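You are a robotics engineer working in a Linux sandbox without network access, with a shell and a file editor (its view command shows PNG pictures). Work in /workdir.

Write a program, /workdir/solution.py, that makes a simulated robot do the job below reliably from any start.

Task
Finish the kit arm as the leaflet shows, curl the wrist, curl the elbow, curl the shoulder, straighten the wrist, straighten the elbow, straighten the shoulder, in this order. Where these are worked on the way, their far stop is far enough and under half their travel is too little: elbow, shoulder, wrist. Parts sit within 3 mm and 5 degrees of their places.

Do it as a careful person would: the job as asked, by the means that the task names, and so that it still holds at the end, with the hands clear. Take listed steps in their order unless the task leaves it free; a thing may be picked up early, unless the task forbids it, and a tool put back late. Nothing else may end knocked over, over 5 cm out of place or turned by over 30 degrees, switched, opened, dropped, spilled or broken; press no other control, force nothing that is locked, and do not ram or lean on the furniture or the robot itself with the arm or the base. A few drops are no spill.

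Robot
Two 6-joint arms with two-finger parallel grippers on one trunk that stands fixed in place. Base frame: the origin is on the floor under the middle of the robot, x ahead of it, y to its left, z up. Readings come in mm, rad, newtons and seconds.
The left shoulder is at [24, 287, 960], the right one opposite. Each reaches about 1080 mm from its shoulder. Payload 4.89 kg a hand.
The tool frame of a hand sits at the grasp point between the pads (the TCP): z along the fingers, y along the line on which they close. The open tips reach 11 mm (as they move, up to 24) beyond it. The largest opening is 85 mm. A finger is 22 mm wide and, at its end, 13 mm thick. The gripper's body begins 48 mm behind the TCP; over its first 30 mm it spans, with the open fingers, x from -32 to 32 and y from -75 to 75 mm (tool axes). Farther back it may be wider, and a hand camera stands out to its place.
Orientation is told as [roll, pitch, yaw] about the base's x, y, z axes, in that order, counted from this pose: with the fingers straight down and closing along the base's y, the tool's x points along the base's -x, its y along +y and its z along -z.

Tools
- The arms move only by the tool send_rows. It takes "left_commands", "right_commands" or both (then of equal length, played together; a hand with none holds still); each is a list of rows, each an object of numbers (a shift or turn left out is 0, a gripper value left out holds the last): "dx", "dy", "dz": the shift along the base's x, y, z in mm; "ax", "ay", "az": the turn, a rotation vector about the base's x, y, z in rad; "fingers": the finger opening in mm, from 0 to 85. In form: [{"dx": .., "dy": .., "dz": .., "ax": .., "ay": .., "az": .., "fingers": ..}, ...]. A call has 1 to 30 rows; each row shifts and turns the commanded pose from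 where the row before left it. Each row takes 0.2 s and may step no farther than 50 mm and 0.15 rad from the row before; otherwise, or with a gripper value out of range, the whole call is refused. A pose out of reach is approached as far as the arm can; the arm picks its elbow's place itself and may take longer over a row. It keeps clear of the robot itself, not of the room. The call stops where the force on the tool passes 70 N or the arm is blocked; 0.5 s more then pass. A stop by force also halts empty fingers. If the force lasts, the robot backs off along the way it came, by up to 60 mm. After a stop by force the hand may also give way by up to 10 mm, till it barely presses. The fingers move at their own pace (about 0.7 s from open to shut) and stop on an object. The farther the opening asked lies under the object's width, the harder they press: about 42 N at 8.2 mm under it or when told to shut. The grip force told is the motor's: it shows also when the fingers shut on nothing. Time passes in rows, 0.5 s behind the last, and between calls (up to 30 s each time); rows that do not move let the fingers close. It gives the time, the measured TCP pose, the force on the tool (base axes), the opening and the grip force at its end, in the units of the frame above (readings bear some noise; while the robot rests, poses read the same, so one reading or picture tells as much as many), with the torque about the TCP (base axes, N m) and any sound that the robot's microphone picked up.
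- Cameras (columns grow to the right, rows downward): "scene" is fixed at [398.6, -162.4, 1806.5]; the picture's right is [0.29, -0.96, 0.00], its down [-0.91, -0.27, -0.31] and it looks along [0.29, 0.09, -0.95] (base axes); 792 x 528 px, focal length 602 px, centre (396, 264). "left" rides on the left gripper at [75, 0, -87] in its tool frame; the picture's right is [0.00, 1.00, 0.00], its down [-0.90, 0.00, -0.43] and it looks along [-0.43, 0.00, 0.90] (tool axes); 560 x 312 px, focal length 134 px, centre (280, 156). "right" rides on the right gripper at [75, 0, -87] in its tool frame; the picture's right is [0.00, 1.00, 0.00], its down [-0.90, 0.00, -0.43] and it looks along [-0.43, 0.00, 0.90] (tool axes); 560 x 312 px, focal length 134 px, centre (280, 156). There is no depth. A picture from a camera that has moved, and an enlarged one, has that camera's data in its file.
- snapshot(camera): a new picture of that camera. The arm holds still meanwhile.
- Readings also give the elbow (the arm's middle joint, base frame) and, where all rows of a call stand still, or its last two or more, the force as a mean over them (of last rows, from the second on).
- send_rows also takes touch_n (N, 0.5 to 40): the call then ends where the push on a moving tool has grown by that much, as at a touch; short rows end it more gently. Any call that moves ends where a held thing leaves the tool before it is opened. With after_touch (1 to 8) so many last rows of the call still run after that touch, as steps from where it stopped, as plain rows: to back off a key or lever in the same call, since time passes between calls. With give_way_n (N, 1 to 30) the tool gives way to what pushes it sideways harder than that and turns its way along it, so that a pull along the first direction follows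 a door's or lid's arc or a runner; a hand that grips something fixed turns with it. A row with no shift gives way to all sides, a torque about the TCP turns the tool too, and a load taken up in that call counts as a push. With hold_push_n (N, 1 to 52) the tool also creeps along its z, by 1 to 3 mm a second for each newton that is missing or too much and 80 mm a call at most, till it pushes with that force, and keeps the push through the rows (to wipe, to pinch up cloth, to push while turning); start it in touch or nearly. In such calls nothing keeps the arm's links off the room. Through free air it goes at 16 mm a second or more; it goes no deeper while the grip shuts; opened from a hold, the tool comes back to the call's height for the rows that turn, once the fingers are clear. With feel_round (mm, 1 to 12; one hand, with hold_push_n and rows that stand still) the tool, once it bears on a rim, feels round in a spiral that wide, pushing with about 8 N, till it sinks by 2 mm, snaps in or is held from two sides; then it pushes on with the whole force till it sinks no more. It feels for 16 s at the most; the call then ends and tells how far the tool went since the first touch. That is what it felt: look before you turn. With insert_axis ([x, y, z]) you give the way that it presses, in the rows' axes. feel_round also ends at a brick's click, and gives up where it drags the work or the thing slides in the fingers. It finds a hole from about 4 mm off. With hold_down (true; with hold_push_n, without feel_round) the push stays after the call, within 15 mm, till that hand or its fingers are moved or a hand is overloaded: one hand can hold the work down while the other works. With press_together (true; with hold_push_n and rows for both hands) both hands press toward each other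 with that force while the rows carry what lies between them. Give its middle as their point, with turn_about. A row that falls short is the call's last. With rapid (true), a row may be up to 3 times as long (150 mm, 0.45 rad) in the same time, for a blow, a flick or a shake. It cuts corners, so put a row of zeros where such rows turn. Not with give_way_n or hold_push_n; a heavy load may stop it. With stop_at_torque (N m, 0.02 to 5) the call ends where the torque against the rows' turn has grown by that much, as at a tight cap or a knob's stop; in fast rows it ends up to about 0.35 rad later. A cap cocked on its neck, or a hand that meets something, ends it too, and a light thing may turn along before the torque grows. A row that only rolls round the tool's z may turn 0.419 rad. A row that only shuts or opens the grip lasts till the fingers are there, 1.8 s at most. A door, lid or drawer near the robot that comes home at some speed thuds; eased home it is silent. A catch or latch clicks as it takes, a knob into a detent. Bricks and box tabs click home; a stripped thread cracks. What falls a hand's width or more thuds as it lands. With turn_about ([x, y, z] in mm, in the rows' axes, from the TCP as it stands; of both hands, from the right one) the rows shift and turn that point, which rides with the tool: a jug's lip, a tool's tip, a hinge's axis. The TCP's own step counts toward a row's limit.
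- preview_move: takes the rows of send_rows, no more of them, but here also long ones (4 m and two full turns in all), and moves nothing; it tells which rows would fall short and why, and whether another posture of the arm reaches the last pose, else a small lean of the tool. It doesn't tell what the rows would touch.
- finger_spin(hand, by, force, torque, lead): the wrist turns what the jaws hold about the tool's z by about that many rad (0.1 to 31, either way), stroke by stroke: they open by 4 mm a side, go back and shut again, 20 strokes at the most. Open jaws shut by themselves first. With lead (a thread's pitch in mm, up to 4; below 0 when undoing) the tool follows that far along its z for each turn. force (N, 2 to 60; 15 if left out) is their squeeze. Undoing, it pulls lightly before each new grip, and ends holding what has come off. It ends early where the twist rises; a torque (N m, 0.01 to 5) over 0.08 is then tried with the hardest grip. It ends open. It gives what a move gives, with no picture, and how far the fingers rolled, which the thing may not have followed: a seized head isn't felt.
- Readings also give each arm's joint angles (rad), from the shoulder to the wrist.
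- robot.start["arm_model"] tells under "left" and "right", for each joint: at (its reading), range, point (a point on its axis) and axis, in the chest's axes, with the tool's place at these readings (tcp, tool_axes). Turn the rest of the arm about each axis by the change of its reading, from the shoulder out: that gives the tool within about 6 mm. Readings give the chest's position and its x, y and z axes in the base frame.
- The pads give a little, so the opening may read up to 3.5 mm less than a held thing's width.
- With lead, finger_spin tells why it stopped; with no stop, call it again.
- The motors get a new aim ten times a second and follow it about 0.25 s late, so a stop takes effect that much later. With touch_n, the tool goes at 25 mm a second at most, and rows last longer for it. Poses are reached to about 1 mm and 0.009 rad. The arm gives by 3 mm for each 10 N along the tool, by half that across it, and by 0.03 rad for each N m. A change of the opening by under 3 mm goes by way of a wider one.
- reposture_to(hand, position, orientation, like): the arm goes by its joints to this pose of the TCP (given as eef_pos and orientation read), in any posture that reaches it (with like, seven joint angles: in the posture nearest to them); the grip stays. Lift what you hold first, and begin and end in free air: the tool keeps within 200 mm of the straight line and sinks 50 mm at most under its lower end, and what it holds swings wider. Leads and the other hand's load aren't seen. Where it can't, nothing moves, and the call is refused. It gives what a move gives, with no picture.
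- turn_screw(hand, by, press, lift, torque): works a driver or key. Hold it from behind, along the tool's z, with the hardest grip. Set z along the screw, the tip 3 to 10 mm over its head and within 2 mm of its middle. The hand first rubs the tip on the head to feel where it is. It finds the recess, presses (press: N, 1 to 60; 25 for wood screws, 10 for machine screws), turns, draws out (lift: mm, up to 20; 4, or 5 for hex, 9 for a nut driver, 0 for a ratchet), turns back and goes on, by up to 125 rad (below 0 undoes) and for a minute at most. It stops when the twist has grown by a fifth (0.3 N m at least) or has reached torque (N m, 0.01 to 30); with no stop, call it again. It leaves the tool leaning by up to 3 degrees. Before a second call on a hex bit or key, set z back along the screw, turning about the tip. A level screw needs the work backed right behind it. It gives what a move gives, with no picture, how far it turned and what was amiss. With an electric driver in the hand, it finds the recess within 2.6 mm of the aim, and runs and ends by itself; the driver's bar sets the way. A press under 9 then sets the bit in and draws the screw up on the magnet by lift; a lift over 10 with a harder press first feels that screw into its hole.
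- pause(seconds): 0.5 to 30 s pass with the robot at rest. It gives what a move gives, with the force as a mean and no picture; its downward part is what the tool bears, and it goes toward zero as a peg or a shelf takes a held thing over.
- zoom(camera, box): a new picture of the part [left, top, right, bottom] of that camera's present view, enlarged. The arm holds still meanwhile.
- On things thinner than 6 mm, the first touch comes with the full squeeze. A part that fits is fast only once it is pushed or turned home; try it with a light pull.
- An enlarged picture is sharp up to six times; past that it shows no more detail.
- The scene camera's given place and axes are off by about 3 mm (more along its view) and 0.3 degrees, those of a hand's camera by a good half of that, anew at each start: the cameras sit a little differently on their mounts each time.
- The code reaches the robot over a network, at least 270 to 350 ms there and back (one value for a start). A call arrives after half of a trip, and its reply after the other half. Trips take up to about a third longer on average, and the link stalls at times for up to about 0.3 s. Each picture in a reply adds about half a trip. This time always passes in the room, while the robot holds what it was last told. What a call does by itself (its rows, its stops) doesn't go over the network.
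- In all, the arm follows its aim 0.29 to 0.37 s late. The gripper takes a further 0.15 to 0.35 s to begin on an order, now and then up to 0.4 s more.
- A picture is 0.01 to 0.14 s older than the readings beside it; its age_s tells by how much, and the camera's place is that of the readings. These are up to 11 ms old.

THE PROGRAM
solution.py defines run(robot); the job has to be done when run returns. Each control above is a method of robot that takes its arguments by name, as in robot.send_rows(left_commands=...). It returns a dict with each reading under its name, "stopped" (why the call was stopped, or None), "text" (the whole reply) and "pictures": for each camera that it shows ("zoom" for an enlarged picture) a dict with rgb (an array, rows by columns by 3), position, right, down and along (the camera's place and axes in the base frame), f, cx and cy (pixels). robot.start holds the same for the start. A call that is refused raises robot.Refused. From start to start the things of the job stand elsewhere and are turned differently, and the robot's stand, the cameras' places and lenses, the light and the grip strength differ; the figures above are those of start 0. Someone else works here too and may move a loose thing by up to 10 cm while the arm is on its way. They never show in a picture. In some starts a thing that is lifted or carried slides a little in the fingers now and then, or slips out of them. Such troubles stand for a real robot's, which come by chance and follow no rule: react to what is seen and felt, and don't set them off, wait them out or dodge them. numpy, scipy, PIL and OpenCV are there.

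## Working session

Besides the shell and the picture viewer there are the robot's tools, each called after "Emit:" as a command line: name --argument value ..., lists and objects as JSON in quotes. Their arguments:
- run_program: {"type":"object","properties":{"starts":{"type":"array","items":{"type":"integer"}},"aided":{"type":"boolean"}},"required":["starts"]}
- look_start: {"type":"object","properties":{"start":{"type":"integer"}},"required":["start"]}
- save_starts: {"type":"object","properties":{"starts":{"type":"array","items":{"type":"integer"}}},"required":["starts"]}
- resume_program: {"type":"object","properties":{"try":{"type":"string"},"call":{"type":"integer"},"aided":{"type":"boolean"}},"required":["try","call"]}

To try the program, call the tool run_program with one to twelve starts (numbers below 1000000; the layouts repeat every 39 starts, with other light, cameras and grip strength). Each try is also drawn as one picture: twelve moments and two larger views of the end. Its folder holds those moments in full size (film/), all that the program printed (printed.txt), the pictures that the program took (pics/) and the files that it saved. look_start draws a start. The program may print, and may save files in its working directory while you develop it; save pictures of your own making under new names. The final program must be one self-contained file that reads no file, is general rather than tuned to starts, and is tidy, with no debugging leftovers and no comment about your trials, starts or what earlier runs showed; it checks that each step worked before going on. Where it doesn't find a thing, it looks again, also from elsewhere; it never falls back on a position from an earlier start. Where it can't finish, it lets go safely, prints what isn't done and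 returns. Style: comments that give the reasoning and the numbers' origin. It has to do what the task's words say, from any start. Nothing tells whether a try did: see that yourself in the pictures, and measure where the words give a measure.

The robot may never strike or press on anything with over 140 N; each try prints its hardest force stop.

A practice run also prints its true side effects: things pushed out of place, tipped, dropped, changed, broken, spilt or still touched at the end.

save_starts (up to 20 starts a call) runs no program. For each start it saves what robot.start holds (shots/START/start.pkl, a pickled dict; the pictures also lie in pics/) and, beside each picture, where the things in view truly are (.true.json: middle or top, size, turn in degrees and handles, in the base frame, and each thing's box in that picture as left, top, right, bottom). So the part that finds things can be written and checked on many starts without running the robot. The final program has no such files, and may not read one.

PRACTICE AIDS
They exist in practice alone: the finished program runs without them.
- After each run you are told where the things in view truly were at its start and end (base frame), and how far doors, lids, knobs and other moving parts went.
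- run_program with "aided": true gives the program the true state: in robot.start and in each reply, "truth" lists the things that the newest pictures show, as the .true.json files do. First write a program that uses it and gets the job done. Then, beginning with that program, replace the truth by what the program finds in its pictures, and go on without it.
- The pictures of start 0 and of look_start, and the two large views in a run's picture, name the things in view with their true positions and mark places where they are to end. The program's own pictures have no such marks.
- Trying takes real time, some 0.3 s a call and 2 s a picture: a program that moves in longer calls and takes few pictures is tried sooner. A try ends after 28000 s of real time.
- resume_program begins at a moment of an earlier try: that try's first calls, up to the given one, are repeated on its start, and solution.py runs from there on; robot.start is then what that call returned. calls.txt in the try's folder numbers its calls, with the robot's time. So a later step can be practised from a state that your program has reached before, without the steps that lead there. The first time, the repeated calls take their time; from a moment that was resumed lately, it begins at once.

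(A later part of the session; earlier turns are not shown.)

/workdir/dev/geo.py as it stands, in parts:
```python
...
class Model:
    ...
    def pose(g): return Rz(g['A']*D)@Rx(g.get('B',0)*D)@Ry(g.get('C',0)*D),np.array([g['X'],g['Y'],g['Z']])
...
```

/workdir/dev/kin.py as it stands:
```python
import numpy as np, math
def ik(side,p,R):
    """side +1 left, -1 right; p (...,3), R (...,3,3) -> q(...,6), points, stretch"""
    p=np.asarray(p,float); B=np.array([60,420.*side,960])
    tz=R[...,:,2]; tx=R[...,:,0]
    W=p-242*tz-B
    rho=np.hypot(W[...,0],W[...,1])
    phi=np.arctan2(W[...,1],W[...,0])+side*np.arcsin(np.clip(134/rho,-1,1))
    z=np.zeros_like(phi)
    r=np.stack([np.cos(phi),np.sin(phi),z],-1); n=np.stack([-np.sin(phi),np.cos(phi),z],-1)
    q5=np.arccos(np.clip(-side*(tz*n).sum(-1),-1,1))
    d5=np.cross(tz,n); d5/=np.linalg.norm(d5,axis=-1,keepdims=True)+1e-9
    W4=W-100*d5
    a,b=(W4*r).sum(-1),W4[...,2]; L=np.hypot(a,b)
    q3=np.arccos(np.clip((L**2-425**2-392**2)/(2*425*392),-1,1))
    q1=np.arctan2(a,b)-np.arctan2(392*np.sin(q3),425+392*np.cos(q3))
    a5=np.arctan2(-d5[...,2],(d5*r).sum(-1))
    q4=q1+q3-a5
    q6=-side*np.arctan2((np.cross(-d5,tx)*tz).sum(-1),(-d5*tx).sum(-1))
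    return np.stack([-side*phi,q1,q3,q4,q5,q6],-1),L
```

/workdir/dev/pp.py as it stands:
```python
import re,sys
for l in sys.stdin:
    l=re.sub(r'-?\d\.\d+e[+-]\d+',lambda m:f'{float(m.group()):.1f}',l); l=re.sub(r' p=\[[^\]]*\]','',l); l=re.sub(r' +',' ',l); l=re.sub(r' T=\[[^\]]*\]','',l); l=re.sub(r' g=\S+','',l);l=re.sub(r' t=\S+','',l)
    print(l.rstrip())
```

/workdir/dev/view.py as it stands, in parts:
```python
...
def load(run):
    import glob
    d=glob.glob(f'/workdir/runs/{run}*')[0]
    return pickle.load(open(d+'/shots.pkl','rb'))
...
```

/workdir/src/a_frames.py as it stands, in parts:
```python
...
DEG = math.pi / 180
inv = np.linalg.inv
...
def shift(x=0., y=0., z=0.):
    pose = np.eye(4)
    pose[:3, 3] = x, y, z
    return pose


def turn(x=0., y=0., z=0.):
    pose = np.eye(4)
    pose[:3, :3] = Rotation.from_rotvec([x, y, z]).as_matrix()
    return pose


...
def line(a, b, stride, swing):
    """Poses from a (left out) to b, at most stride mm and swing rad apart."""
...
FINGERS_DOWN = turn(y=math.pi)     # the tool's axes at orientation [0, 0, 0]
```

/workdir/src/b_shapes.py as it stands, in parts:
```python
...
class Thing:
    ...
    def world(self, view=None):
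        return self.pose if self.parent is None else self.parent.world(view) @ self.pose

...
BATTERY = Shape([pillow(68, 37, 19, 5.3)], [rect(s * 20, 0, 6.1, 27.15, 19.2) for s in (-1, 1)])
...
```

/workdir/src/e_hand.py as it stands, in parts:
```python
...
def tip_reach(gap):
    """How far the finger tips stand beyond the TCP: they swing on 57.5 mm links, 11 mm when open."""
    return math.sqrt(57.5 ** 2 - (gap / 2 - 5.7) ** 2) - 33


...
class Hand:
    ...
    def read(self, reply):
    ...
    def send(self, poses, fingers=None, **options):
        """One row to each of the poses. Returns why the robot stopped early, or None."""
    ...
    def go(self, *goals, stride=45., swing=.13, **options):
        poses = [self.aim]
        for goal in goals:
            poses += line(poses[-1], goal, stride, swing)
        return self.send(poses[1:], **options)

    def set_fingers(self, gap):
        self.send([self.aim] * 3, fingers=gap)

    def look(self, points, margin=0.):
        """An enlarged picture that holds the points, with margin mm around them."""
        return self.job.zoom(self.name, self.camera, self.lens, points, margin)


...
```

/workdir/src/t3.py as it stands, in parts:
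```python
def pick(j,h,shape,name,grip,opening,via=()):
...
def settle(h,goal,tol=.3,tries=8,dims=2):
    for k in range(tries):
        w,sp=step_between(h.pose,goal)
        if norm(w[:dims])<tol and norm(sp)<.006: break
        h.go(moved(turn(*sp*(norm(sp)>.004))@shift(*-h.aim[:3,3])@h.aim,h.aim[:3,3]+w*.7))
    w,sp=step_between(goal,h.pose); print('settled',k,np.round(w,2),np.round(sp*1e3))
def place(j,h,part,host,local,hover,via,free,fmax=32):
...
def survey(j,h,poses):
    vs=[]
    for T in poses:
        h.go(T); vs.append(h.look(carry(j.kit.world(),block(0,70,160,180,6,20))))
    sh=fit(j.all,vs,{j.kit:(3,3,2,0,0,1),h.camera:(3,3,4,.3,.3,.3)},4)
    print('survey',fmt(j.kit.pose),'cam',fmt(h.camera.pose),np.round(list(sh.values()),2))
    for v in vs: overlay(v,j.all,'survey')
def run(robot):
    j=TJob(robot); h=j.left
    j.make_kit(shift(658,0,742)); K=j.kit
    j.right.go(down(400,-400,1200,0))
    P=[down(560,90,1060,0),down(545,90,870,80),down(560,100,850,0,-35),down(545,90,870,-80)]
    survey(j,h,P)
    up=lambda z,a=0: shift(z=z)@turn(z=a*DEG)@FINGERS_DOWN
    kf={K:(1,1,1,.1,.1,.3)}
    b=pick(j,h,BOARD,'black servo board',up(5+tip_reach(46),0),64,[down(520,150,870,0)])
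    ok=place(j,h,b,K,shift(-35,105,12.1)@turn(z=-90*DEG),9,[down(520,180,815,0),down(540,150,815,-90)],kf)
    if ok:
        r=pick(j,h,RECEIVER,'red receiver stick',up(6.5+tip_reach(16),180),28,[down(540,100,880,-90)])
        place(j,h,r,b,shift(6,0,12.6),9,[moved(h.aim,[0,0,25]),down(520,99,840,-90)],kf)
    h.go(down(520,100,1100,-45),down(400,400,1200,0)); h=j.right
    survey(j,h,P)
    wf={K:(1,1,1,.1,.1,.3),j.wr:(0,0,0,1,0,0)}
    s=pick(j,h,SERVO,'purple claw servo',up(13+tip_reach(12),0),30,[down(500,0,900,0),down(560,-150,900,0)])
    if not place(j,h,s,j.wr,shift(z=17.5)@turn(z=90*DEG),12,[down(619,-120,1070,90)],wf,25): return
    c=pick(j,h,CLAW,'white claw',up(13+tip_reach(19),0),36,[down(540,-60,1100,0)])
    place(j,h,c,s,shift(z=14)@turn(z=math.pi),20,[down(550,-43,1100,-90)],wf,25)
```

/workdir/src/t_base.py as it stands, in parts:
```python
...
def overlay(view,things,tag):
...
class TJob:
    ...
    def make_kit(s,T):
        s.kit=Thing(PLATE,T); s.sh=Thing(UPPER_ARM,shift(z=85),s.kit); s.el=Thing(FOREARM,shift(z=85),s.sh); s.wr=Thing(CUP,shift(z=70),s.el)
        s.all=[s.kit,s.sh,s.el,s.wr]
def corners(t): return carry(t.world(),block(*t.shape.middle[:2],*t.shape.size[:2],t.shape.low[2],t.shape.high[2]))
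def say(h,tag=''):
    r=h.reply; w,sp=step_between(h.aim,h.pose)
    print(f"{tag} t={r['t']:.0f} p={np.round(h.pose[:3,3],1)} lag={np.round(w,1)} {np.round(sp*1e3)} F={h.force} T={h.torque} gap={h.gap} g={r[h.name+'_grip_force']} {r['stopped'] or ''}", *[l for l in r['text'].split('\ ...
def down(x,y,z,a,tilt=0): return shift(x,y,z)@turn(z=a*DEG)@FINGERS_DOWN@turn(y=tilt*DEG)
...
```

View /workdir/start0/pics/000_scene.png

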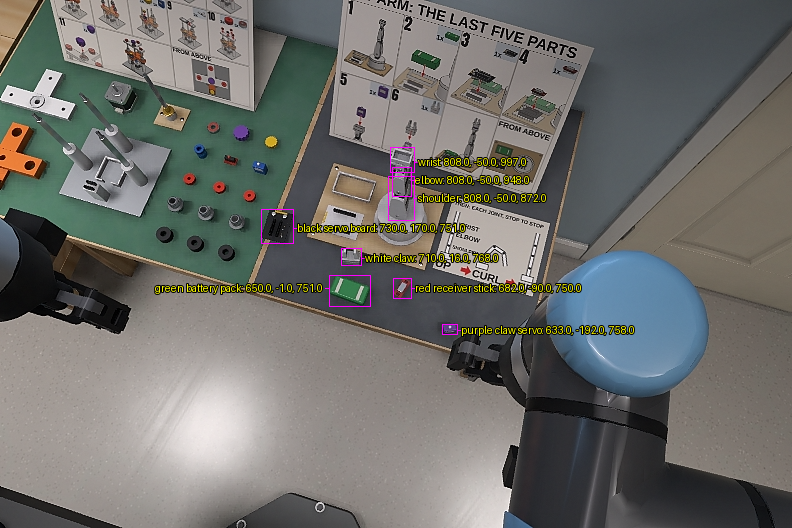

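```bash
cd /workdir; ls runs/011_start51 runs/011_start51/film | head -80; cat shots/0/pics/000_scene.true.json | head -c 3000; python3 - <<'E'
import json,glob
for s in range(20):
    t=json.load(open(f'/workdir/shots/{s}/pics/000_scene.true.json'))['things']
    d={x['name']:x for x in t}
    print(s,[(k[:5],[round(v) for v in d[k].get('centre',d[k].get('top',[0,0,0]))[:2]],round(d[k].get('yaw',0))) for k in ('green battery pack','black servo board','red receiver stick','purple claw servo','white claw','shoulder') if k in d])
E
```

```text
runs/011_start51:
calls.txt
film
film.png
ov_000.jpg
ov_001.jpg
ov_002.jpg
ov_003.jpg
ov_004.jpg
ov_005.jpg
ov_006.jpg
ov_007.jpg
ov_008.jpg
ov_009.jpg
ov_010.jpg
ov_011.jpg
ov_012.jpg
ov_013.jpg
ov_014.jpg
ov_015.jpg
ov_016.jpg
ov_017.jpg
ov_018.jpg
ov_019.jpg
ov_020.jpg
ov_021.jpg
ov_022.jpg
ov_023.jpg
ov_024.jpg
ov_025.jpg
ov_026.jpg
ov_027.jpg
pics
printed.txt
solution.py
views.pkl

runs/011_start51/film:
00_0s.png
01_25s.png
02_44s.png
03_61s.png
04_77s.png
05_96s.png
06_108s.png
07_136s.png
08_163s.png
09_193s.png
10_231s.png
11_270s.png
{"time_s": 0.0, "things": [{"name": "green battery pack", "centre": [650.0, -1.0, 751.0], "size": [68.0, 37.0, 19.0], "yaw": -94.0, "tilt": 0, "foot_top_z": [742.0, 761.0], "box": [329, 275, 370, 306]}, {"name": "black servo board", "centre": [730.0, 170.0, 751.0], "size": [60.0, 46.0, 19.0], "yaw": -177.0, "tilt": 0, "foot_top_z": [742.0, 761.0], "box": [261, 209, 293, 243]}, {"name": "red receiver stick", "centre": [682.0, -90.0, 750.0], "size": [36.0, 16.0, 15.0], "yaw": 164.0, "tilt": 0, "foot_top_z": [742.0, 757.0], "box": [393, 278, 411, 298]}, {"name": "purple claw servo", "centre": [633.0, -192.0, 758.0], "size": [23.0, 12.0, 32.0], "yaw": 113.0, "tilt": 0, "foot_top_z": [742.0, 774.0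], "box": [442, 324, 457, 334]}, {"name": "white claw", "centre": [710.0, 16.0, 768.0], "size": [34.0, 19.0, 52.0], "yaw": -79.0, "tilt": 0, "foot_top_z": [742.0, 794.0], "box": [341, 248, 361, 265]}, {"name": "wrist", "centre": [808.0, -50.0, 997.0], "handles": [[808.0, -50.0, 1002.0]], "moves": "turns", "axis": [1.0, 0.0, 0.0], "pivot": [808.0, -50.0, 982.0], "now": 0.0, "shut_open": [0.0, 50.0], "box": [390, 147, 414, 172]}, {"name": "elbow", "centre": [808.0, -50.0, 948.0], "handles": [[808.0, -50.0, 952.0]], "moves": "turns", "axis": [1.0, 0.0, 0.0], "pivot": [808.0, -50.0, 912.0], "now": 0.0, "shut_open": [0.0, 80.0], "box": [392, 167, 411, 196]}, {"name": "shoulder", "centre": [808.0, -50.0, 872.0], "handles": [[808.0, -50.0, 867.0]], "moves": "turns", "axis": [1.0, 0.0, 0.0], "pivot": [808.0, -50.0, 827.0], "now": 0.0, "shut_open": [0.0, 30.0], "box": [388, 176, 414, 220]}]}0 [('green', [650, -1], -94), ('black', [730, 170], -177), ('red r', [682, -90], 164), ('purpl', [633, -192], 113), ('white', [710, 16], -79), ('shoul', [808, -50], 0)]
1 [('green', [636, 168], -90), ('black', [479, 3], -140), ('red r', [474, -205], -14), ('purpl', [378, -66], 139), ('white', [441, -61], -153), ('shoul', [571, -76], 0)]
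2 [('green', [531, 77], -118), ('black', [684, 242], 161), ('red r', [454, 49], -106), ('purpl', [598, 110], 117), ('white', [457, -20], 111), ('shoul', [642, -6], 0)]
3 [('green', [521, 86], 161), ('black', [619, 150], -140), ('red r', [687, 288], 43), ('purpl', [538, 154], 96), ('white', [542, -42], 175), ('shoul', [677, 30], 0)]
4 [('green', [912, 84], -20), ('black', [691, -53], 63), ('red r', [857, 165], -94), ('purpl', [734, 8], 129), ('white', [737, -196], 167), ('shoul', [819, -112], 0)]
5 [('green', [453, -109], 97), ('black', [717, 220], 25), ('red r', [640, 157], 53), ('purpl', [390, -13], -5), ('white', [532, 75], -84), ('shoul', [642, -6], 0)]
6 [('green', [657, 48], -145), ('black', [833, 87], 30), ('red r', [562, -133], 12), ('purpl', [506, -127], -127), ('white', [598, -218], 36), ('shoul', [748, -112], 0)]
7 [('green', [653, 132], -140), ('black', [713, 68], 52), ('red r', [521, -110], -66), ('purpl', [495, -38], 68), ('white', [577, -72], 22), ('shoul', [748, -41], 0)]
8 [('green', [540, 181], -46), ('black', [663, 255], 110), ('red r', [517, -84], 170), ('purpl', [474, 118], -166), ('white', [419, 45], -177), ('shoul', [607, 30], 0)]
9 [('green', [404, -58], -58), ('black', [442, 219], 65), ('red r', [411, -184], 122), ('purpl', [390, -248], 101), ('white', [478, -112], -89), ('shoul', [558, 0], 0)]
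10 [('green', [388, 43], -108), ('black', [356, 197], 15), ('red r', [355, -109], 175), ('purpl', [535, -87], -14), ('white', [405, -152], -142), ('shoul', [508, 50], 0)]
11 [('green', [720, 67], -67), ('black', [975, 105], -5), ('red r', [668, -184], 12), ('purpl', [616, -51], 151), ('white', [669, -18], 176), ('shoul', [819, -41], 0)]
12 [('green', [517, 83], -150), ('black', [508, 194], 120), ('red r', [483, -47], 65), ('purpl', [619, -159], 32), ('white', [534, -43], -27), ('shoul', [658, 0], 0)]
13 [('green', [676, 93], 112), ('black', [895, 129], 141), ('red r', [622, -205], -17), ('purpl', [637, 27], -73), ('white', [537, -13], 48), ('shoul', [748, -41], 0)]
14 [('green', [488, 137], 109), ('black', [584, 246], -93), ('red r', [737, 258], -121), ('purpl', [390, 10], -19), ('white', [431, 60], 30), ('shoul', [642, 65], 0)]
15 [('green', [580, -48], 165), ('black', [594, 179], -3), ('red r', [656, 157], -90), ('purpl', [608, -252], 97), ('white', [558, -119], -62), ('shoul', [708, -50], 0)]
16 [('green', [610, -59], 16), ('black', [866, 200], -95), ('red r', [692, 7], 99), ('purpl', [753, 18], 36), ('white', [782, 141], 58), ('shoul', [819, -41], 0)]
17 [('green', [563, -161], 36), ('black', [570, 104], 129), ('red r', [741, -277], 169), ('purpl', [558, -233], 108), ('white', [735, -228], -91), ('shoul', [708, -50], 0)]
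18 [('green', [476, 25], 17), ('black', [653, 167], -129), ('red r', [540, 123], -32), ('purpl', [488, -105], 0), ('white', [393, -76], -108), ('shoul', [607, -41], 0)]
19 [('green', [391, 79], -100), ('black', [423, 225], 178), ('red r', [446, -122], -53), ('purpl', [570, -226], 107), ('white', [495, -246], -23), ('shoul', [558, 0], 0)]
```

```bash
cd /workdir/src; sed -n '1,/^def survey/p' t3.py | sed '$d' > t4.py; python3 - <<'E'
s=open('/workdir/src/t3.py').read()
s=s[:s.index('def run(robot)')]
s+='''
def angles(j,tag):
    r=j.robot.snapshot(camera='scene'); t={x['name']:x for x in r['truth']}
    print(tag,{k:t[k]['now'] for k in ('wrist','elbow','shoulder') if k in t})
    for k,l,z in (('wrist',j.wr,70),('elbow',j.el,85),('shoulder',j.sh,85)):
        if k in t: l.pose=shift(z=z)@turn(x=t[k]['now']*DEG)
def work(j,h,link,name,zg,width,by,beta,via=()):
    g=shift(0,0,zg)@turn(y=-(90-beta)*DEG)@FINGERS_DOWN@shift(z=-12)
    P=link.world(); G=P@g
    h.go(*via,G@shift(z=-70),fingers=width+16)
    v=h.look(corners(link),40); overlay(v,j.all,name)
    h.go(G,stride=20); settle(h,G,.6,3,3); h.set_fingers(width-4); say(h,name+' grip')
    A=h.aim; n=math.ceil(abs(by)/12)
    for a in [*np.linspace(0,by,n+1)[1:],by+np.sign(by)*2,by+np.sign(by)*4,by]:
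        T=P@turn(x=a*DEG)@inv(P)@A
        h.send(line(h.aim,T,10,.06)+[T]*2)
        tq=np.cross(h.pose[:3,3]-P[:3,3],h.force)/1000+h.torque
        say(h,f'{name} {a:.0f} tq={tq[0]:.3f}')
    angles(j,'held')
    h.set_fingers(width+16); h.go(h.aim@shift(z=-70),stride=25); angles(j,'after '+name)
def run(robot):
    j=TJob(robot); h=j.left
    j.make_kit(shift(658,0,742)); K=j.kit
    j.right.go(down(400,-400,1200,0))
    P=[down(560,90,1060,0),down(545,90,870,80),down(560,100,850,0,-35),down(545,90,870,-80)]
    survey(j,h,P)
    up=lambda z,a=0: shift(z=z)@turn(z=a*DEG)@FINGERS_DOWN
    kf={K:(1,1,1,.1,.1,.3)}
    b=pick(j,h,BATTERY,'green battery pack',up(12.5+tip_reach(37),180),56,[down(520,100,870,0)])
    place(j,h,b,K,shift(40,105,6)@turn(z=90*DEG),14,[down(560,110,830,-45),down(620,115,830,-90)],kf,40)
    h.go(down(560,115,900,-90),down(500,50,1050,0))
    work(j,h,j.wr,'wrist',17,30,50,20)
    work(j,h,j.el,'elbow',33,16,80,25)
    work(j,h,j.sh,'shoulder',40,25,30,35)
    work(j,h,j.wr,'wrist',17,30,-50,-35,[h.aim@shift(z=-60)])
    work(j,h,j.el,'elbow',33,16,-80,15,[h.aim@shift(z=-60)])
    work(j,h,j.sh,'shoulder',40,25,-30,35,[h.aim@shift(z=-40)])
'''
open('/workdir/src/t4.py','w').write(s)
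E
cat a_frames.py b_shapes.py c_vision.py e_hand.py t_base.py t4.py > ../solution.py
cd /workdir; python3 - <<'E'
import sys; sys.path.insert(0,'dev'); sys.path.insert(0,'.')
from solution import *
from kin import ik
for name,(sh,el,wr),lk,zg,by,beta in [('w',(0,0,0),2,17,50,20),('e',(0,0,50),1,33,80,25),('s',(0,80,50),0,40,30,35),('w',(30,80,50),2,17,-50,-35),('e',(30,80,0),1,33,-80,15),('s',(30,0,0),0,40,-30,35)]:
    A=shift(658,0,742+85)@turn(x=sh*DEG); B=A@shift(z=85)@turn(x=el*DEG); C=B@shift(z=70)@turn(x=wr*DEG)
    P=[A,B,C][lk]; g=shift(0,0,zg)@turn(y=-(90-beta)*DEG)@FINGERS_DOWN@shift(z=-12)
    for a in (0,by/2,by):
        for back in (0,70):
            T=P@turn(x=a*DEG)@g@shift(z=-back); q,L=ik(1,T[:3,3],T[:3,:3]); print(name,a,back,T[:3,3].round(),T[:3,2].round(2),q.round(2),L.round())
E
```

```text
w 0 0 [ 647.    0. 1003.] [ 0.94  0.   -0.34] [0.62 0.64 1.84 3.62 2.15 0.24] 497.0
w 0 70 [ 581.    0. 1027.] [ 0.94  0.   -0.34] [0.7  0.52 1.96 3.61 2.22 0.28] 456.0
w 25.0 0 [ 647.   -9. 1001.] [ 0.94  0.14 -0.31] [ 0.68  0.7   1.74  3.56  2.35 -0.13] 528.0
w 25.0 70 [ 581.  -19. 1023.] [ 0.94  0.14 -0.31] [ 0.77  0.6   1.84  3.52  2.43 -0.07] 496.0
w 50 0 [647. -16. 996.] [ 0.94  0.26 -0.22] [ 0.73  0.81  1.63  3.61  2.53 -0.57] 562.0
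w 50 70 [ 581.  -35. 1011.] [ 0.94  0.26 -0.22] [ 0.83  0.73  1.71  3.56  2.62 -0.5 ] 536.0
e 0 0 [647.   0. 950.] [ 0.91  0.   -0.42] [0.61 0.69 1.85 3.59 2.12 0.29] 493.0
e 0 70 [584.   0. 980.] [ 0.91  0.   -0.42] [0.68 0.56 1.97 3.57 2.18 0.33] 451.0
e 40.0 0 [647. -24. 941.] [ 0.91  0.27 -0.32] [ 0.73  0.84  1.63  3.46  2.51 -0.26] 560.0
e 40.0 70 [584. -43. 964.] [ 0.91  0.27 -0.32] [ 0.83  0.75  1.72  3.38  2.59 -0.16] 534.0
e 80 0 [647. -37. 919.] [ 0.91  0.42 -0.07] [ 0.79  1.13  1.32  3.81  2.78 -1.22] 646.0
e 80 70 [584. -67. 924.] [ 0.91  0.42 -0.07] [ 0.89  1.1   1.38  3.76  2.88 -1.13] 630.0
s 0 0 [648.   0. 874.] [ 0.82  0.   -0.57] [0.59 0.75 1.85 3.47 2.04 0.36] 493.0
s 0 70 [591.   0. 914.] [ 0.82  0.   -0.57] [0.65 0.61 1.97 3.43 2.09 0.41] 453.0
s 15.0 0 [648. -12. 872.] [ 0.82  0.15 -0.55] [0.65 0.79 1.75 3.33 2.23 0.23] 525.0
s 15.0 70 [591. -23. 911.] [ 0.82  0.15 -0.55] [0.73 0.67 1.85 3.26 2.29 0.3 ] 494.0
s 30 0 [648. -23. 868.] [ 0.82  0.29 -0.5 ] [0.71 0.86 1.65 3.22 2.42 0.1 ] 556.0
s 30 70 [591. -44. 902.] [ 0.82  0.29 -0.5 ] [0.8  0.75 1.72 3.11 2.48 0.2 ] 533.0
w 0 0 [ 648. -112.  867.] [ 0.82 -0.2  -0.54] [ 0.68  0.86  1.66  3.48  1.94 -2.47] 551.0
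w 0 70 [591. -98. 905.] [ 0.82 -0.2  -0.54] [ 0.72  0.72  1.82  3.49  1.97 -2.45] 502.0
w -25.0 0 [ 648. -115.  870.] [ 0.82 -0.41 -0.41] [ 0.61  0.92  1.71  3.78  1.71 -2.2 ] 536.0
w -25.0 70 [591. -87. 898.] [ 0.82 -0.41 -0.41] [ 0.63  0.79  1.91  3.85  1.73 -2.19] 472.0
w -50 0 [ 648. -118.  873.] [ 0.82 -0.54 -0.2 ] [ 0.57  1.03  1.68  4.08  1.56 -1.86] 546.0
w -50 70 [591. -80. 887.] [ 0.82 -0.54 -0.2 ] [ 0.57  0.94  1.9   4.21  1.55 -1.86] 476.0
e 0 0 [646. -76. 888.] [0.97 0.24 0.09] [ 0.8   1.31  1.14  4.19  2.61 -2.06] 689.0
e 0 70 [579. -93. 882.] [0.97 0.24 0.09] [ 0.9   1.3   1.2   4.27  2.71 -2.1 ] 676.0
e -40.0 0 [646. -76. 913.] [ 0.97  0.24 -0.09] [ 0.8   1.12  1.35  3.87  2.61 -1.08] 639.0
e -40.0 70 [579. -93. 919.] [ 0.97  0.24 -0.09] [ 0.9   1.08  1.44  3.88  2.71 -1.04] 615.0
e -80 0 [646. -61. 932.] [ 0.97  0.13 -0.22] [ 0.75  0.94  1.58  3.74  2.42 -0.27] 577.0
e -80 70 [579. -70. 948.] [ 0.97  0.13 -0.22] [ 0.84  0.86  1.69  3.74  2.51 -0.22] 543.0
s 0 0 [648. -23. 868.] [ 0.82  0.29 -0.5 ] [0.71 0.86 1.65 3.22 2.42 0.1 ] 556.0
s 0 70 [591. -44. 902.] [ 0.82  0.29 -0.5 ] [0.8  0.75 1.72 3.11 2.48 0.2 ] 533.0
s -15.0 0 [648. -12. 872.] [ 0.82  0.15 -0.55] [0.65 0.79 1.75 3.33 2.23 0.23] 525.0
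s -15.0 70 [591. -23. 911.] [ 0.82  0.15 -0.55] [0.73 0.67 1.85 3.26 2.29 0.3 ] 494.0
s -30 0 [648.  -0. 874.] [ 0.82  0.   -0.57] [0.59 0.75 1.85 3.47 2.04 0.36] 493.0
s -30 70 [591.  -0. 914.] [ 0.82  0.   -0.57] [0.65 0.61 1.97 3.43 2.09 0.41] 453.0
```

```bash
cd /workdir/src; python3 - <<'E'
s=open('t4.py').read()
s=s.replace("def work(j,h,link,name,zg,width,by,beta,via=()):\n    g=shift(0,0,zg)@turn(y=-(90-beta)*DEG)@FINGERS_DOWN@shift(z=-12)","def work(j,h,link,name,zg,width,by,beta,via=(),az=0):\n    g=shift(0,0,zg)@turn(z=az*DEG)@turn(y=-(90-beta)*DEG)@FINGERS_DOWN@shift(z=-12)")
s=s.replace("work(j,h,j.el,'elbow',33,16,-80,15,[h.aim@shift(z=-60)])","work(j,h,j.el,'elbow',33,26,-80,0,[h.aim@shift(z=-60),down(560,-90,1020,-90)],-90)")
s=s.replace("work(j,h,j.sh,'shoulder',40,25,-30,35,[h.aim@shift(z=-40)])","work(j,h,j.sh,'shoulder',40,37,-30,20,[h.aim@shift(z=-40)],-90)")
s=s.replace("    work(j,h,j.wr,'wrist',17,30,50,20)","    work(j,h,j.wr,'wrist',17,30,50,25)")
s=s.replace("work(j,h,j.el,'elbow',33,16,80,25)","work(j,h,j.el,'elbow',33,16,80,15)")
open('t4.py','w').write(s)
E
cat a_frames.py b_shapes.py c_vision.py e_hand.py t_base.py t4.py > ../solution.py
cd /workdir; python3 - <<'E'
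import sys; sys.path.insert(0,'dev'); sys.path.insert(0,'.')
from solution import *
from kin import ik
for name,(sh,el,wr),lk,zg,by,beta,az in [('e',(30,80,0),1,33,-80,0,-90),('s',(30,0,0),0,40,-30,20,-90)]:
    A=shift(658,0,742+85)@turn(x=sh*DEG); B=A@shift(z=85)@turn(x=el*DEG); C=B@shift(z=70)@turn(x=wr*DEG)
    P=[A,B,C][lk]; g=shift(0,0,zg)@turn(z=az*DEG)@turn(y=-(90-beta)*DEG)@FINGERS_DOWN@shift(z=-12)
    for a in (0,by/2,by):
        for back in (0,70):
            T=P@turn(x=a*DEG)@g@shift(z=-back); q,L=ik(1,T[:3,3],T[:3,:3]); print(name,a,back,T[:3,3].round(),T[:3,2].round(2),T[:3,0].round(2),q.round(2),L.round())
E
```

```text
e 0 0 [658. -78. 901.] [ 0.    0.34 -0.94] [-0.    0.94  0.34] [ 0.61  0.92  0.82  1.54  1.86 -0.93] 749.0
e 0 70 [ 658. -102.  966.] [ 0.    0.34 -0.94] [-0.    0.94  0.34] [ 0.63  0.97  0.57  1.32  1.85 -0.91] 784.0
e -40.0 0 [658. -69. 923.] [ 0.   -0.34 -0.94] [-0.    0.94 -0.34] [ 0.41  0.64  1.36  2.15  1.25 -1.14] 637.0
e -40.0 70 [658. -45. 989.] [ 0.   -0.34 -0.94] [-0.    0.94 -0.34] [ 0.38  0.56  1.32  2.01  1.25 -1.17] 646.0
e -80 0 [658. -49. 935.] [ 0.   -0.87 -0.5 ] [-0.    0.5  -0.87] [ 0.2   0.66  1.68  2.67  0.56 -1.18] 547.0
e -80 70 [658.  12. 970.] [ 0.   -0.87 -0.5 ] [-0.    0.5  -0.87] [ 0.11  0.54  1.73  2.45  0.53 -1.36] 530.0
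s 0 0 [658. -12. 871.] [ 0.   -0.64 -0.77] [-0.    0.77 -0.64] [ 0.23  0.64  1.66  2.49  0.89 -1.28] 552.0
s 0 70 [658.  33. 924.] [ 0.   -0.64 -0.77] [-0.    0.77 -0.64] [ 0.16  0.52  1.68  2.34  0.88 -1.36] 545.0
s -15.0 0 [658.  -1. 873.] [ 0.   -0.82 -0.57] [-0.    0.57 -0.82] [ 0.14  0.69  1.74  2.63  0.63 -1.32] 527.0
s -15.0 70 [658.  57. 913.] [ 0.   -0.82 -0.57] [-0.    0.57 -0.82] [ 0.05  0.56  1.79  2.42  0.61 -1.48] 513.0
s -30 0 [658.  11. 871.] [ 0.   -0.94 -0.34] [-0.    0.34 -0.94] [ 0.08  0.78  1.78  2.78  0.36 -1.35] 513.0
s -30 70 [658.  77. 895.] [ 0.   -0.94 -0.34] [-0.    0.34 -0.94] [-0.03  0.65  1.84  2.41  0.35 -1.66] 495.0
```

Emit:
run_program --starts '[51]' --aided true

```text
start 51: the program ran to its end; ended at 257 s after 161 calls; force stops 0; side effects: none; picture: runs/012_start51/film.png
truly, at the start (base frame, mm): green battery pack middle [517.0, 83.0, 751.0], turned -150.0 degrees; black servo board middle [508.0, 194.0, 751.0], turned 120.0 degrees; red receiver stick middle [483.0, -47.0, 750.0], turned 65.0 degrees; purple claw servo middle [619.0, -159.0, 759.0], turned 32.0 degrees; white claw middle [534.0, -43.0, 768.0], turned -27.0 degrees; wrist middle [658.0, 0.0, 997.0], turned to 0.0 degrees (shut 0.0, open 50.0); elbow middle [658.0, 0.0, 948.0], turned to 0.0 degrees (shut 0.0, open 80.0); shoulder middle [658.0, 0.0, 872.0], turned to 0.0 degrees (shut 0.0, open 30.0)
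truly, at the end (base frame, mm): green battery pack middle [698.0, 105.0, 757.0], turned 91.0 degrees; black servo board middle [509.0, 194.0, 751.0], turned 120.0 degrees; red receiver stick middle [483.0, -47.0, 750.0], turned 65.0 degrees; purple claw servo middle [619.0, -159.0, 759.0], turned 32.0 degrees; white claw middle [545.0, -54.0, 768.0], turned -27.0 degrees; wrist middle [658.0, -6.0, 997.0], turned to 0.3 degrees (shut 0.0, open 50.0); elbow middle [658.0, -2.0, 948.0], turned to 3.7 degrees (shut 0.0, open 80.0); shoulder middle [658.0, 0.0, 872.0], turned to 0.0 degrees (shut 0.0, open 30.0); kit arm leaflet middle [875.0, 33.0, 875.0], turned -89.0 degrees; blue micro servo middle [683.0, 291.0, 758.0], turned -90.0 degrees; red thumb nut middle [623.0, 291.0, 748.0], turned 90.0 degrees; flanged rod bearing middle [563.0, 291.0, 760.0], turned -90.0 degrees; black bump stop middle [503.0, 291.0, 750.0], turned -90.0 degrees; purple hand wheel middle [743.0, 353.0, 752.0], turned -90.0 degrees; flanged rod bearing middle [563.0, 353.0, 760.0], turned -90.0 degrees; black bump stop middle [503.0, 353.0, 750.0], turned -90.0 degrees
truly, parts that move: wrist turns from 0 (shut) to 50 (open) degrees: 0 at the start, 0 to 50 on the way, 0.3 at the end; elbow turns from 0 (shut) to 80 (open) degrees: 0 at the start, 0 to 80 on the way, 3.7 at the end; shoulder turns from 0 (shut) to 30 (open) degrees: 0 at the start, 0 to 30 on the way, 0 at the end
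=[658.  -45.1 936.5] lag=[ 1.5  1.  -0.2] [ 5. -1.  1.] F=[ 6.2  1.2 -4.3] T=[ 0.   -0.35  0.4 ] gap=33.1 g=34.3  hardest press of base, trunk or arm so far: 41 N stops so far: 1
elbow -82 tq=0.017 t=225 p=[658.1 -43.8 936.5] lag=[ 1.6  1.  -0.4] [ 4. -2.  4.] F=[ 2.9  3.5 -3.1] T=[ 0.13 -0.23 -0.15] gap=33.1 g=33.8  hardest press of base, trunk or arm so far: 41 N stops so far: 1
elbow -84 tq=-0.143 t=226 p=[658.  -42.6 936.8] lag=[ 1.5  1.  -0.2] [ 3. -2.  4.] F=[ 3.7  0.5 -2.3] T=[-0.13 -0.26  0.48] gap=33.1 g=34.0  hardest press of base, trunk or arm so far: 41 N stops so far: 1
elbow -80 tq=0.088 t=228 p=[658.1 -44.7 936.4] lag=[ 1.6  1.4 -0.3] [-2. -2.  3.] F=[ 8.9 -0.8 -2.4] T=[ 0.05  0.34 -0.19] gap=33.1 g=33.8  hardest press of base, trunk or arm so far: 41 N stops so far: 1
held {'wrist': 0.2, 'elbow': 3.6, 'shoulder': 26.9}
after elbow {'wrist': 0.3, 'elbow': 3.6, 'shoulder': 26.9}
settled 2 [0.39 0.13 0.28] [-1. -3. -2.]
shoulder grip t=242 p=[658.   -9.2 871.6] lag=[1.3 0.2 0.1] [-3. -1.  6.] F=[ 7.  -0.3 -0.3] T=[0.   0.34 0.14] gap=45.0 g=34.4  hardest press of base, trunk or arm so far: 41 N stops so far: 1
shoulder -10 tq=-0.175 t=243 p=[658.1  -1.6 872.3] lag=[ 1.4 -0.1 -0.2] [-1.  1.  3.] F=[ 0.7 -0.8  0.9] T=[-0.21 -0.37  0.7 ] gap=45.0 g=34.2  hardest press of base, trunk or arm so far: 41 N stops so far: 1
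shoulder -20 tq=0.112 t=245 p=[658.    5.8 872. ] lag=[ 1.2 -0.6 -0.2] [-1.  1.  2.] F=[ 4.3 -2.3  1.5] T=[0.   0.3  0.24] gap=45.0 g=33.1  hardest press of base, trunk or arm so far: 41 N stops so far: 1
shoulder -30 tq=0.111 t=247 p=[658.   12.9 870.2] lag=[ 1.2 -1.3 -0.3] [ 6.  1. -0.] F=[ 3.4 -4.  -0.2] T=[-0.06 -0.08 -0.01] gap=45.0 g=33.6  hardest press of base, trunk or arm so far: 41 N stops so far: 1
shoulder -32 tq=0.598 t=249 p=[657.7  13.2 869.4] lag=[ 0.9 -2.5 -0.5] [ 3.  1. -0.] F=[ 7.2 -9.2  2.1] T=[0.18 0.19 0.22] gap=45.0 g=34.2  hardest press of base, trunk or arm so far: 41 N stops so far: 1
shoulder -34 tq=0.831 t=250 p=[658.1  13.8 868.8] lag=[ 1.3 -3.4 -0.6] [ 5.  1. -2.] F=[ 10.4 -12.8   3.3] T=[ 0.25  0.36 -0.01] gap=45.0 g=34.1  hardest press of base, trunk or arm so far: 41 N stops so far: 1
shoulder -30 tq=-0.126 t=252 p=[658.   13.8 869.9] lag=[ 1.2 -0.4 -0.6] [-8.  0.  8.] F=[ 7.  -3.8  3. ] T=[-0.33  0.12  0.97] gap=45.0 g=33.3  hardest press of base, trunk or arm so far: 41 N stops so far: 1
held {'wrist': 0.3, 'elbow': 3.7, 'shoulder': 0.0}
after shoulder {'wrist': 0.3, 'elbow': 3.7, 'shoulder': 0.0}
```

```bash
cd /workdir; sed 's/hardest press.*/[HP]/' runs/012_start51/printed.txt | python3 dev/pp.py; grep -n "stop\|press" runs/012_start51/printed.txt | head -3; grep -n -i "stop" runs/012_start51/calls.txt | head
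```

```text
survey 657.69 -0.23 741.46 | 0.00 -0.00 -0.14 cam 75.98 2.01 -87.75 | -25.57 -0.00 90.29 [0.77 0.62 0.66 0. ]
green battery pack 516.70 83.11 742.05 | 0.00 -0.00 -150.66 0.7574143110054251
settled 2 [0.3 0.49 0.29] [ 2. 1. -5.]
down lag=[ 0.1 -0.3 -0.2] [ 5. 3. -5.] F=[-0.7 0.2 1.1] gap=56.2
shut lag=[ 0.1 -0.3 -0.2] [ 4. 0. -1.] F=[ 0.2 0.9 -0.3] gap=36.8
expected in hand 0.58 -0.28 35.85 | 180.00 0.11 -0.07
seen in hand 0.36 0.26 36.65 | 179.58 -0.38 -0.14 0.7888426583192362
over lag=[-1.1 0.6 0.7] [ 2. -4. 5.] F=[-0.3 0.2 -1.2] gap=36.8
seen in hand 0.28 -0.11 36.67 | -179.35 -0.56 0.46 0.8399195651644521 seat 697.95 105.09 747.49 | 0.05 0.04 89.84
settled 4 [0.23 0.02 1.15] [ 1. -0. 3.]
rel -0.25 -0.33 12.75 | -0.02 -0.06 0.20 lag=[-0.3 -0.1 -0.1] [ 3. 0. -2.] F=[-0.3 0.4 -1.3] gap=36.8
rel -0.15 -0.23 11.45 | -0.02 -0.06 0.20 lag=[-0.4 0. 0.1] [ 3. 0. -2.] F=[-0.7 0.5 -0.8] gap=36.8
rel 0.05 -0.13 10.45 | -0.02 -0.06 0.20 lag=[-0.5 0.2 0.6] [ 3. 0. -2.] F=[ 0.4 0. -0.5] gap=36.8
rel -0.05 -0.23 8.35 | -0.02 -0.06 0.20 lag=[-0.4 0.1 -0. ] [ 3. 0. -2.] F=[ 0.9 0.7 -0.7] gap=36.8
rel 0.05 -0.33 7.25 | -0.02 -0.06 0.20 lag=[-0.3 0.2 0.4] [ 3. 0. -2.] F=[ 0. 0.5 -0.9] gap=36.8
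rel -0.04 -0.23 4.55 | -0.02 -0.06 0.20 lag=[-0.4 0.1 -0.8] [ 3. 0. -2.] F=[ 0.1 -1.1 -0.7] gap=36.8
rel -0.24 -0.24 3.25 | -0.02 -0.06 0.20 lag=[-0.4 -0.1 -0.6] [ 3. 0. -2.] F=[-1. -0.9 -0.9] gap=36.8
rel -0.04 -0.34 2.05 | -0.02 -0.06 0.20 lag=[-0.3 0.1 -0.3] [ 3. 0. -2.] F=[-1. -0.2 -0.8] gap=36.8
rel -0.14 -0.34 0.55 | -0.02 -0.06 0.20 lag=[-0.3 0. -0.3] [ 3. 0. -2.] F=[-0.4 -0.3 -0.1] gap=36.8
rel -0.18 -0.44 0.25 | -0.02 -0.00 0.20 lag=[-0.2 0. 0.9] [ 2. 0. -2.] F=[0.6 0.2 1.4] gap=36.8
rel -0.25 -0.37 0.15 | 0.09 0.11 0.20 lag=[-0.2 0. 2.3] [ 0. 2. -2.] F=[-1.4 1.1 4.3] gap=36.8
rel -0.36 -0.40 0.05 | 0.20 0.29 0.08 lag=[-0.1 0. 3.7] [-3. 4. -4.] F=[0.1 0.8 6.1] gap=36.8
rel -0.64 -0.32 -0.36 | 0.32 0.40 0.08 lag=[-0.1 -0.2 4.8] [-5. 6. -4.] F=[-1.8 1.7 10.5] gap=36.8
rel -0.66 -0.42 -0.46 | 0.32 0.29 0.08 lag=[ 0. -0.3 7.7] [-3. 6. -4.] F=[-3.9 1.8 18.6] gap=36.8
rel -0.82 -0.42 -0.46 | 0.32 0.23 0.08 lag=[ 0. -0.5 10.7] [-2. 6. -4.] F=[-5.9 2.1 24.1] gap=36.8
rel -0.78 -0.57 -0.65 | 0.09 -0.00 0.03 lag=[ 0. -0.6 13.5] [ 2. 2. -5.] F=[-7.4 2.8 29.7] gap=36.8
rel -0.78 -0.64 -0.85 | -0.02 -0.00 0.02 lag=[ 0. -0.6 16.3] [ 2. 0. -5.] F=[-11.1 1.2 35.5] gap=36.8
rel -0.90 -0.86 -3.95 | -0.19 -0.12 -0.09 lag=[ 0.1 -0.8 16.2] [ 4. -3. -7.] F=[-6.4 2.4 34.6] gap=37.3
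rel -1.05 -0.99 -4.25 | -0.08 0.11 -0.09 lag=[ 0.3 -0.8 18.9] [ 0. -1. -7.] F=[-9. 1.1 40.7] gap=37.3
pressed rel seat -1.08 -0.52 -0.30 | 0.51 0.32 -0.44 0.780598491316978
pull -0.09 0.39 1.50 | 0.51 0.32 0.02 lag=[-0.6 0.2 0.3] [ 0. -1. 1.] F=[ 0.3 -1.9 -1.5] gap=37.3
pull -0.29 0.59 3.30 | 0.51 0.32 0.02 lag=[-0.8 0. 0.6] [ 0. -1. 1.] F=[-0.5 -0.6 -0.9] gap=37.3
pull -0.29 0.49 3.70 | 0.51 0.32 0.02 lag=[-0.7 0. -0.5] [ 0. -1. 1.] F=[ 0.1 0.9 -1.4] gap=37.3
back lag=[-0.7 0.2 2.3] [-2. -1. 1.] F=[ 2.9 -1.3 2. ] gap=37.3
left rel seat -0.20 0.05 -0.29 | 0.12 0.53 0.30 0.8342680683256566
settled 2 [-0.27 0.63 -0.44] [-2. -7. -6.]
wrist grip lag=[-0.3 -1. -0.2] [-2. -1. -1.] F=[-0.6 -3.2 1.4] gap=29.6
wrist 10 tq=0.026 lag=[-0.1 -1. -0.2] [-5. 2. -2.] F=[-1.4 -2.8 0.9] gap=29.6
wrist 20 tq=-0.001 lag=[ 0.1 -0.6 -0.2] [-9. 1. -3.] F=[ 0.4 -4.4 0.2] gap=29.9
wrist 30 tq=-0.028 lag=[ 0. -1.1 -0.2] [-3. 3. 2.] F=[-0.6 0.6 0.6] gap=29.6
wrist 40 tq=-0.083 lag=[ 0.1 -0.7 -0.1] [-4. 5. 1.] F=[-1.1 -2.4 -0.4] gap=30.1
wrist 50 tq=-0.086 lag=[ 0. -0.8 0.2] [-4. 4. -4.] F=[ 1.7 -4.9 -0.7] gap=30.1
wrist 52 tq=-0.069 lag=[ 0. -0.7 0.5] [-8. 3. -1.] F=[-0.8 -1.6 0.7] gap=30.1
wrist 54 tq=-0.338 lag=[ 0.1 -1. 1.1] [-14. 1. -3.] F=[ 0.6 -3.2 -0.9] gap=30.4
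wrist 50 tq=-0.051 lag=[-0.2 -0.8 0.7] [-5. -3. -4.] F=[ 1.6 -3.8 1.1] gap=30.0
held {'wrist': 47.6, 'elbow': -0.0, 'shoulder': -0.0}
after wrist {'wrist': 47.7, 'elbow': 0.0, 'shoulder': 0.0}
settled 0 [-0.27 -0.28 -0.28] [3. 2. 3.]
elbow grip lag=[ 0.3 -0.8 -0.9] [ 2. 2. -1.] F=[-0.1 1.2 0.3] gap=19.0
elbow 11 tq=0.026 lag=[ 0.2 -0.4 -0.9] [-2. 0. 0.] F=[ 1. -1.2 3.4] gap=19.0
elbow 23 tq=0.009 lag=[ 0.4 -0.4 -0.6] [-1. -2. 1.] F=[ 0.5 -1.2 3.5] gap=19.0
elbow 34 tq=0.013 lag=[ 0.4 -0.6 -0.7] [-2. -3. -3.] F=[-1.6 -0.2 1.6] gap=19.0
elbow 46 tq=-0.013 lag=[ 0.4 -0.8 -0.4] [-1. -3. -2.] F=[ 1. -1. 3.7] gap=19.0
elbow 57 tq=-0.108 lag=[ 0.4 -0.5 -0.1] [-1. -2. -1.] F=[ 2.3 -2.8 4. ] gap=19.0
elbow 69 tq=-0.163 lag=[ 0.4 -0.3 0.1] [ 1. -1. 2.] F=[ 0.2 -4.1 3.5] gap=19.0
elbow 80 tq=-0.029 lag=[ 0.6 -0.2 0. ] [ 4. -0. 1.] F=[-0.6 -1.1 8. ] gap=19.0
elbow 82 tq=-0.278 lag=[ 0.6 -0.5 0.5] [-5. -3. 0.] F=[-0.1 -1.4 4.3] gap=19.0
elbow 84 tq=-0.516 lag=[ 0.6 -1.5 1. ] [-3. -3. -1.] F=[ 1.9 -2.3 6.9] gap=19.0
elbow 80 tq=-0.062 lag=[ 0.4 -0.8 -0.1] [ 6. -5. -1.] F=[ 1.2 -0.1 3.1] gap=19.0
held {'wrist': 47.9, 'elbow': 79.2, 'shoulder': 0.6}
after elbow {'wrist': 48.0, 'elbow': 79.7, 'shoulder': 0.6}
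settled 2 [ 0.38 -0.23 0.55] [-0. 0. 0.]
shoulder grip lag=[-0.6 0.1 -1.3] [-1. 0. -1.] F=[ 0.4 -0.2 0.2] gap=26.6
shoulder 10 tq=-0.193 lag=[-0.6 0.9 -1. ] [-3. -1. -4.] F=[-0.3 2.2 1.2] gap=26.6
shoulder 20 tq=-0.212 lag=[-0.4 1.3 -0.5] [0. 1. 2.] F=[2.3 1.6 3.1] gap=26.2
shoulder 30 tq=-0.187 lag=[-0.6 1.4 -0.3] [-1. 2. -0.] F=[-0.8 3.9 1.9] gap=26.2
shoulder 32 tq=-0.515 lag=[-0.4 1.9 0.3] [-9. -3. -1.] F=[-2.6 4.7 2.5] gap=26.2
shoulder 34 tq=-0.704 lag=[-0.3 3.1 1.2] [-6. -3. 1.] F=[-2.6 9.3 5.7] gap=26.8
shoulder 30 tq=0.003 lag=[-0.2 0.5 0.1] [10. 1. 5.] F=[-3.3 2.4 3.5] gap=26.5
held {'wrist': 48.1, 'elbow': 80.0, 'shoulder': 30.0}
after shoulder {'wrist': 48.1, 'elbow': 80.0, 'shoulder': 30.0}
settled 2 [-0.5 -0.15 -0.14] [-3. -3. -1.]
wrist grip lag=[-3.4 0.6 -1.4] [-3. -5. 1.] F=[-8. -0.8 0.9] gap=29.5
wrist -10 tq=0.026 lag=[-3.3 -0.3 -0.2] [-4. -2. 3.] F=[-6.6 -2.9 0.6] gap=29.5
wrist -20 tq=0.035 lag=[-3.2 -0.2 -0.4] [ 0. 2. -3.] F=[-8.2 -2.8 -0.3] gap=29.5
wrist -30 tq=-0.012 lag=[-3.1 -0.3 -0.5] [ 1. 1. -7.] F=[-7.4 -2.2 0.2] gap=29.5
wrist -40 tq=0.017 lag=[-3.2 -0.2 -1. ] [-0. 1. -5.] F=[-6.8 -1.7 -0.5] gap=29.5
wrist -50 tq=0.236 lag=[-2.8 -0.4 -0.6] [ 4. -3. -6.] F=[-7.9 -2.3 1. ] gap=30.2
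wrist -52 tq=0.101 lag=[-3. -0.6 2. ] [-1. -4. -2.] F=[-4.3 -0.9 -1.1] gap=30.2 the left forearm leant on something, up to 22 N
wrist -54 tq=-0.020 lag=[0. 0. 0.] [0. 0. 0.] F=[-0.8 0. -2.1] gap=30.2 stopped in row 2 (left hand): the arm was blocked (forearm on something outside); the commanded pose is now the measured one the left forearm leant on something, up to 66 N [HP]
wrist -50 tq=0.189 lag=[-2.9 0.1 -0.1] [ 5. -4. -6.] F=[-7.8 -0.8 3.4] gap=29.7 the left forearm leant on something, up to 12 N [HP]
held {'wrist': -0.0, 'elbow': 80.0, 'shoulder': 29.0}
after wrist {'wrist': 0.0, 'elbow': 80.0, 'shoulder': 29.0}
settled 1 [ 0.55 -0.15 0.04] [-0. 3. -1.]
elbow grip lag=[ 1.8 0.7 -1.1] [1. 0. 1.] F=[ 3. -1.6 -1. ] gap=33.1 [HP]
elbow -11 tq=0.072 lag=[ 1.7 1. -1.4] [-1. -3. 1.] F=[ 2.8 1.7 -5.1] gap=33.1 [HP]
elbow -23 tq=0.090 lag=[ 1.8 0.9 -1.1] [ 1. -1. 2.] F=[ 4.9 -0.3 -6.8] gap=33.1 [HP]
elbow -34 tq=0.070 lag=[ 1.6 1.1 -0.9] [ 0. -3. 6.] F=[ 6.5 -0.2 -5.2] gap=33.1 [HP]
elbow -46 tq=0.005 lag=[ 1.8 0.9 -1. ] [ 4. -5. 6.] F=[ 4.3 -1.9 -5. ] gap=33.1 [HP]
elbow -57 tq=-0.036 lag=[ 1.6 0.7 -0.9] [ 2. -3. 2.] F=[ 4.6 1.2 -3.8] gap=33.1 [HP]
elbow -69 tq=-0.042 lag=[ 1.5 1.3 -0.5] [ 3. -3. 3.] F=[ 4. 1.8 -3.4] gap=33.1 [HP]
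elbow -80 tq=-0.023 lag=[ 1.5 1. -0.2] [ 5. -1. 1.] F=[ 6.2 1.2 -4.3] gap=33.1 [HP]
elbow -82 tq=0.017 lag=[ 1.6 1. -0.4] [ 4. -2. 4.] F=[ 2.9 3.5 -3.1] gap=33.1 [HP]
elbow -84 tq=-0.143 lag=[ 1.5 1. -0.2] [ 3. -2. 4.] F=[ 3.7 0.5 -2.3] gap=33.1 [HP]
elbow -80 tq=0.088 lag=[ 1.6 1.4 -0.3] [-2. -2. 3.] F=[ 8.9 -0.8 -2.4] gap=33.1 [HP]
held {'wrist': 0.2, 'elbow': 3.6, 'shoulder': 26.9}
after elbow {'wrist': 0.3, 'elbow': 3.6, 'shoulder': 26.9}
settled 2 [0.39 0.13 0.28] [-1. -3. -2.]
shoulder grip lag=[1.3 0.2 0.1] [-3. -1. 6.] F=[ 7. -0.3 -0.3] gap=45.0 [HP]
shoulder -10 tq=-0.175 lag=[ 1.4 -0.1 -0.2] [-1. 1. 3.] F=[ 0.7 -0.8 0.9] gap=45.0 [HP]
shoulder -20 tq=0.112 lag=[ 1.2 -0.6 -0.2] [-1. 1. 2.] F=[ 4.3 -2.3 1.5] gap=45.0 [HP]
shoulder -30 tq=0.111 lag=[ 1.2 -1.3 -0.3] [ 6. 1. -0.] F=[ 3.4 -4. -0.2] gap=45.0 [HP]
shoulder -32 tq=0.598 lag=[ 0.9 -2.5 -0.5] [ 3. 1. -0.] F=[ 7.2 -9.2 2.1] gap=45.0 [HP]
shoulder -34 tq=0.831 lag=[ 1.3 -3.4 -0.6] [ 5. 1. -2.] F=[ 10.4 -12.8 3.3] gap=45.0 [HP]
shoulder -30 tq=-0.126 lag=[ 1.2 -0.4 -0.6] [-8. 0. 8.] F=[ 7. -3.8 3. ] gap=45.0 [HP]
held {'wrist': 0.3, 'elbow': 3.7, 'shoulder': 0.0}
after shoulder {'wrist': 0.3, 'elbow': 3.7, 'shoulder': 0.0}
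30:pressed rel seat -1.08 -0.52 -0.30 | 0.51 0.32 -0.44 0.780598491316978
80:wrist -54 tq=-0.020 t=193 p=[ 644.9 -117.4  879.7] lag=[0. 0. 0.] [0. 0. 0.] F=[-0.8  0.  -2.1] T=[-0.04  0.02  0.07] gap=30.2 g=12.7 stopped in row 2 (left hand): the arm was blocked (forearm on something outside); the commanded pose is now the measured one the left forearm leant on something, up to 66 N hardest press of base, trunk or arm so far: 41 N stops so far: 1 stopped in row 2 (left hand): the arm was blocked (forearm on something outside); the commanded pose is now the measured one
81:wrist -50 tq=0.189 t=194 p=[ 644.9 -116.3  875.3] lag=[-2.9  0.1 -0.1] [ 5. -4. -6.] F=[-7.8 -0.8  3.4] T=[ 0.22 -0.11 -0.06] gap=29.7 g=13.1  the left forearm leant on something, up to 12 N hardest press of base, trunk or arm so far: 41 N stops so far: 1
```

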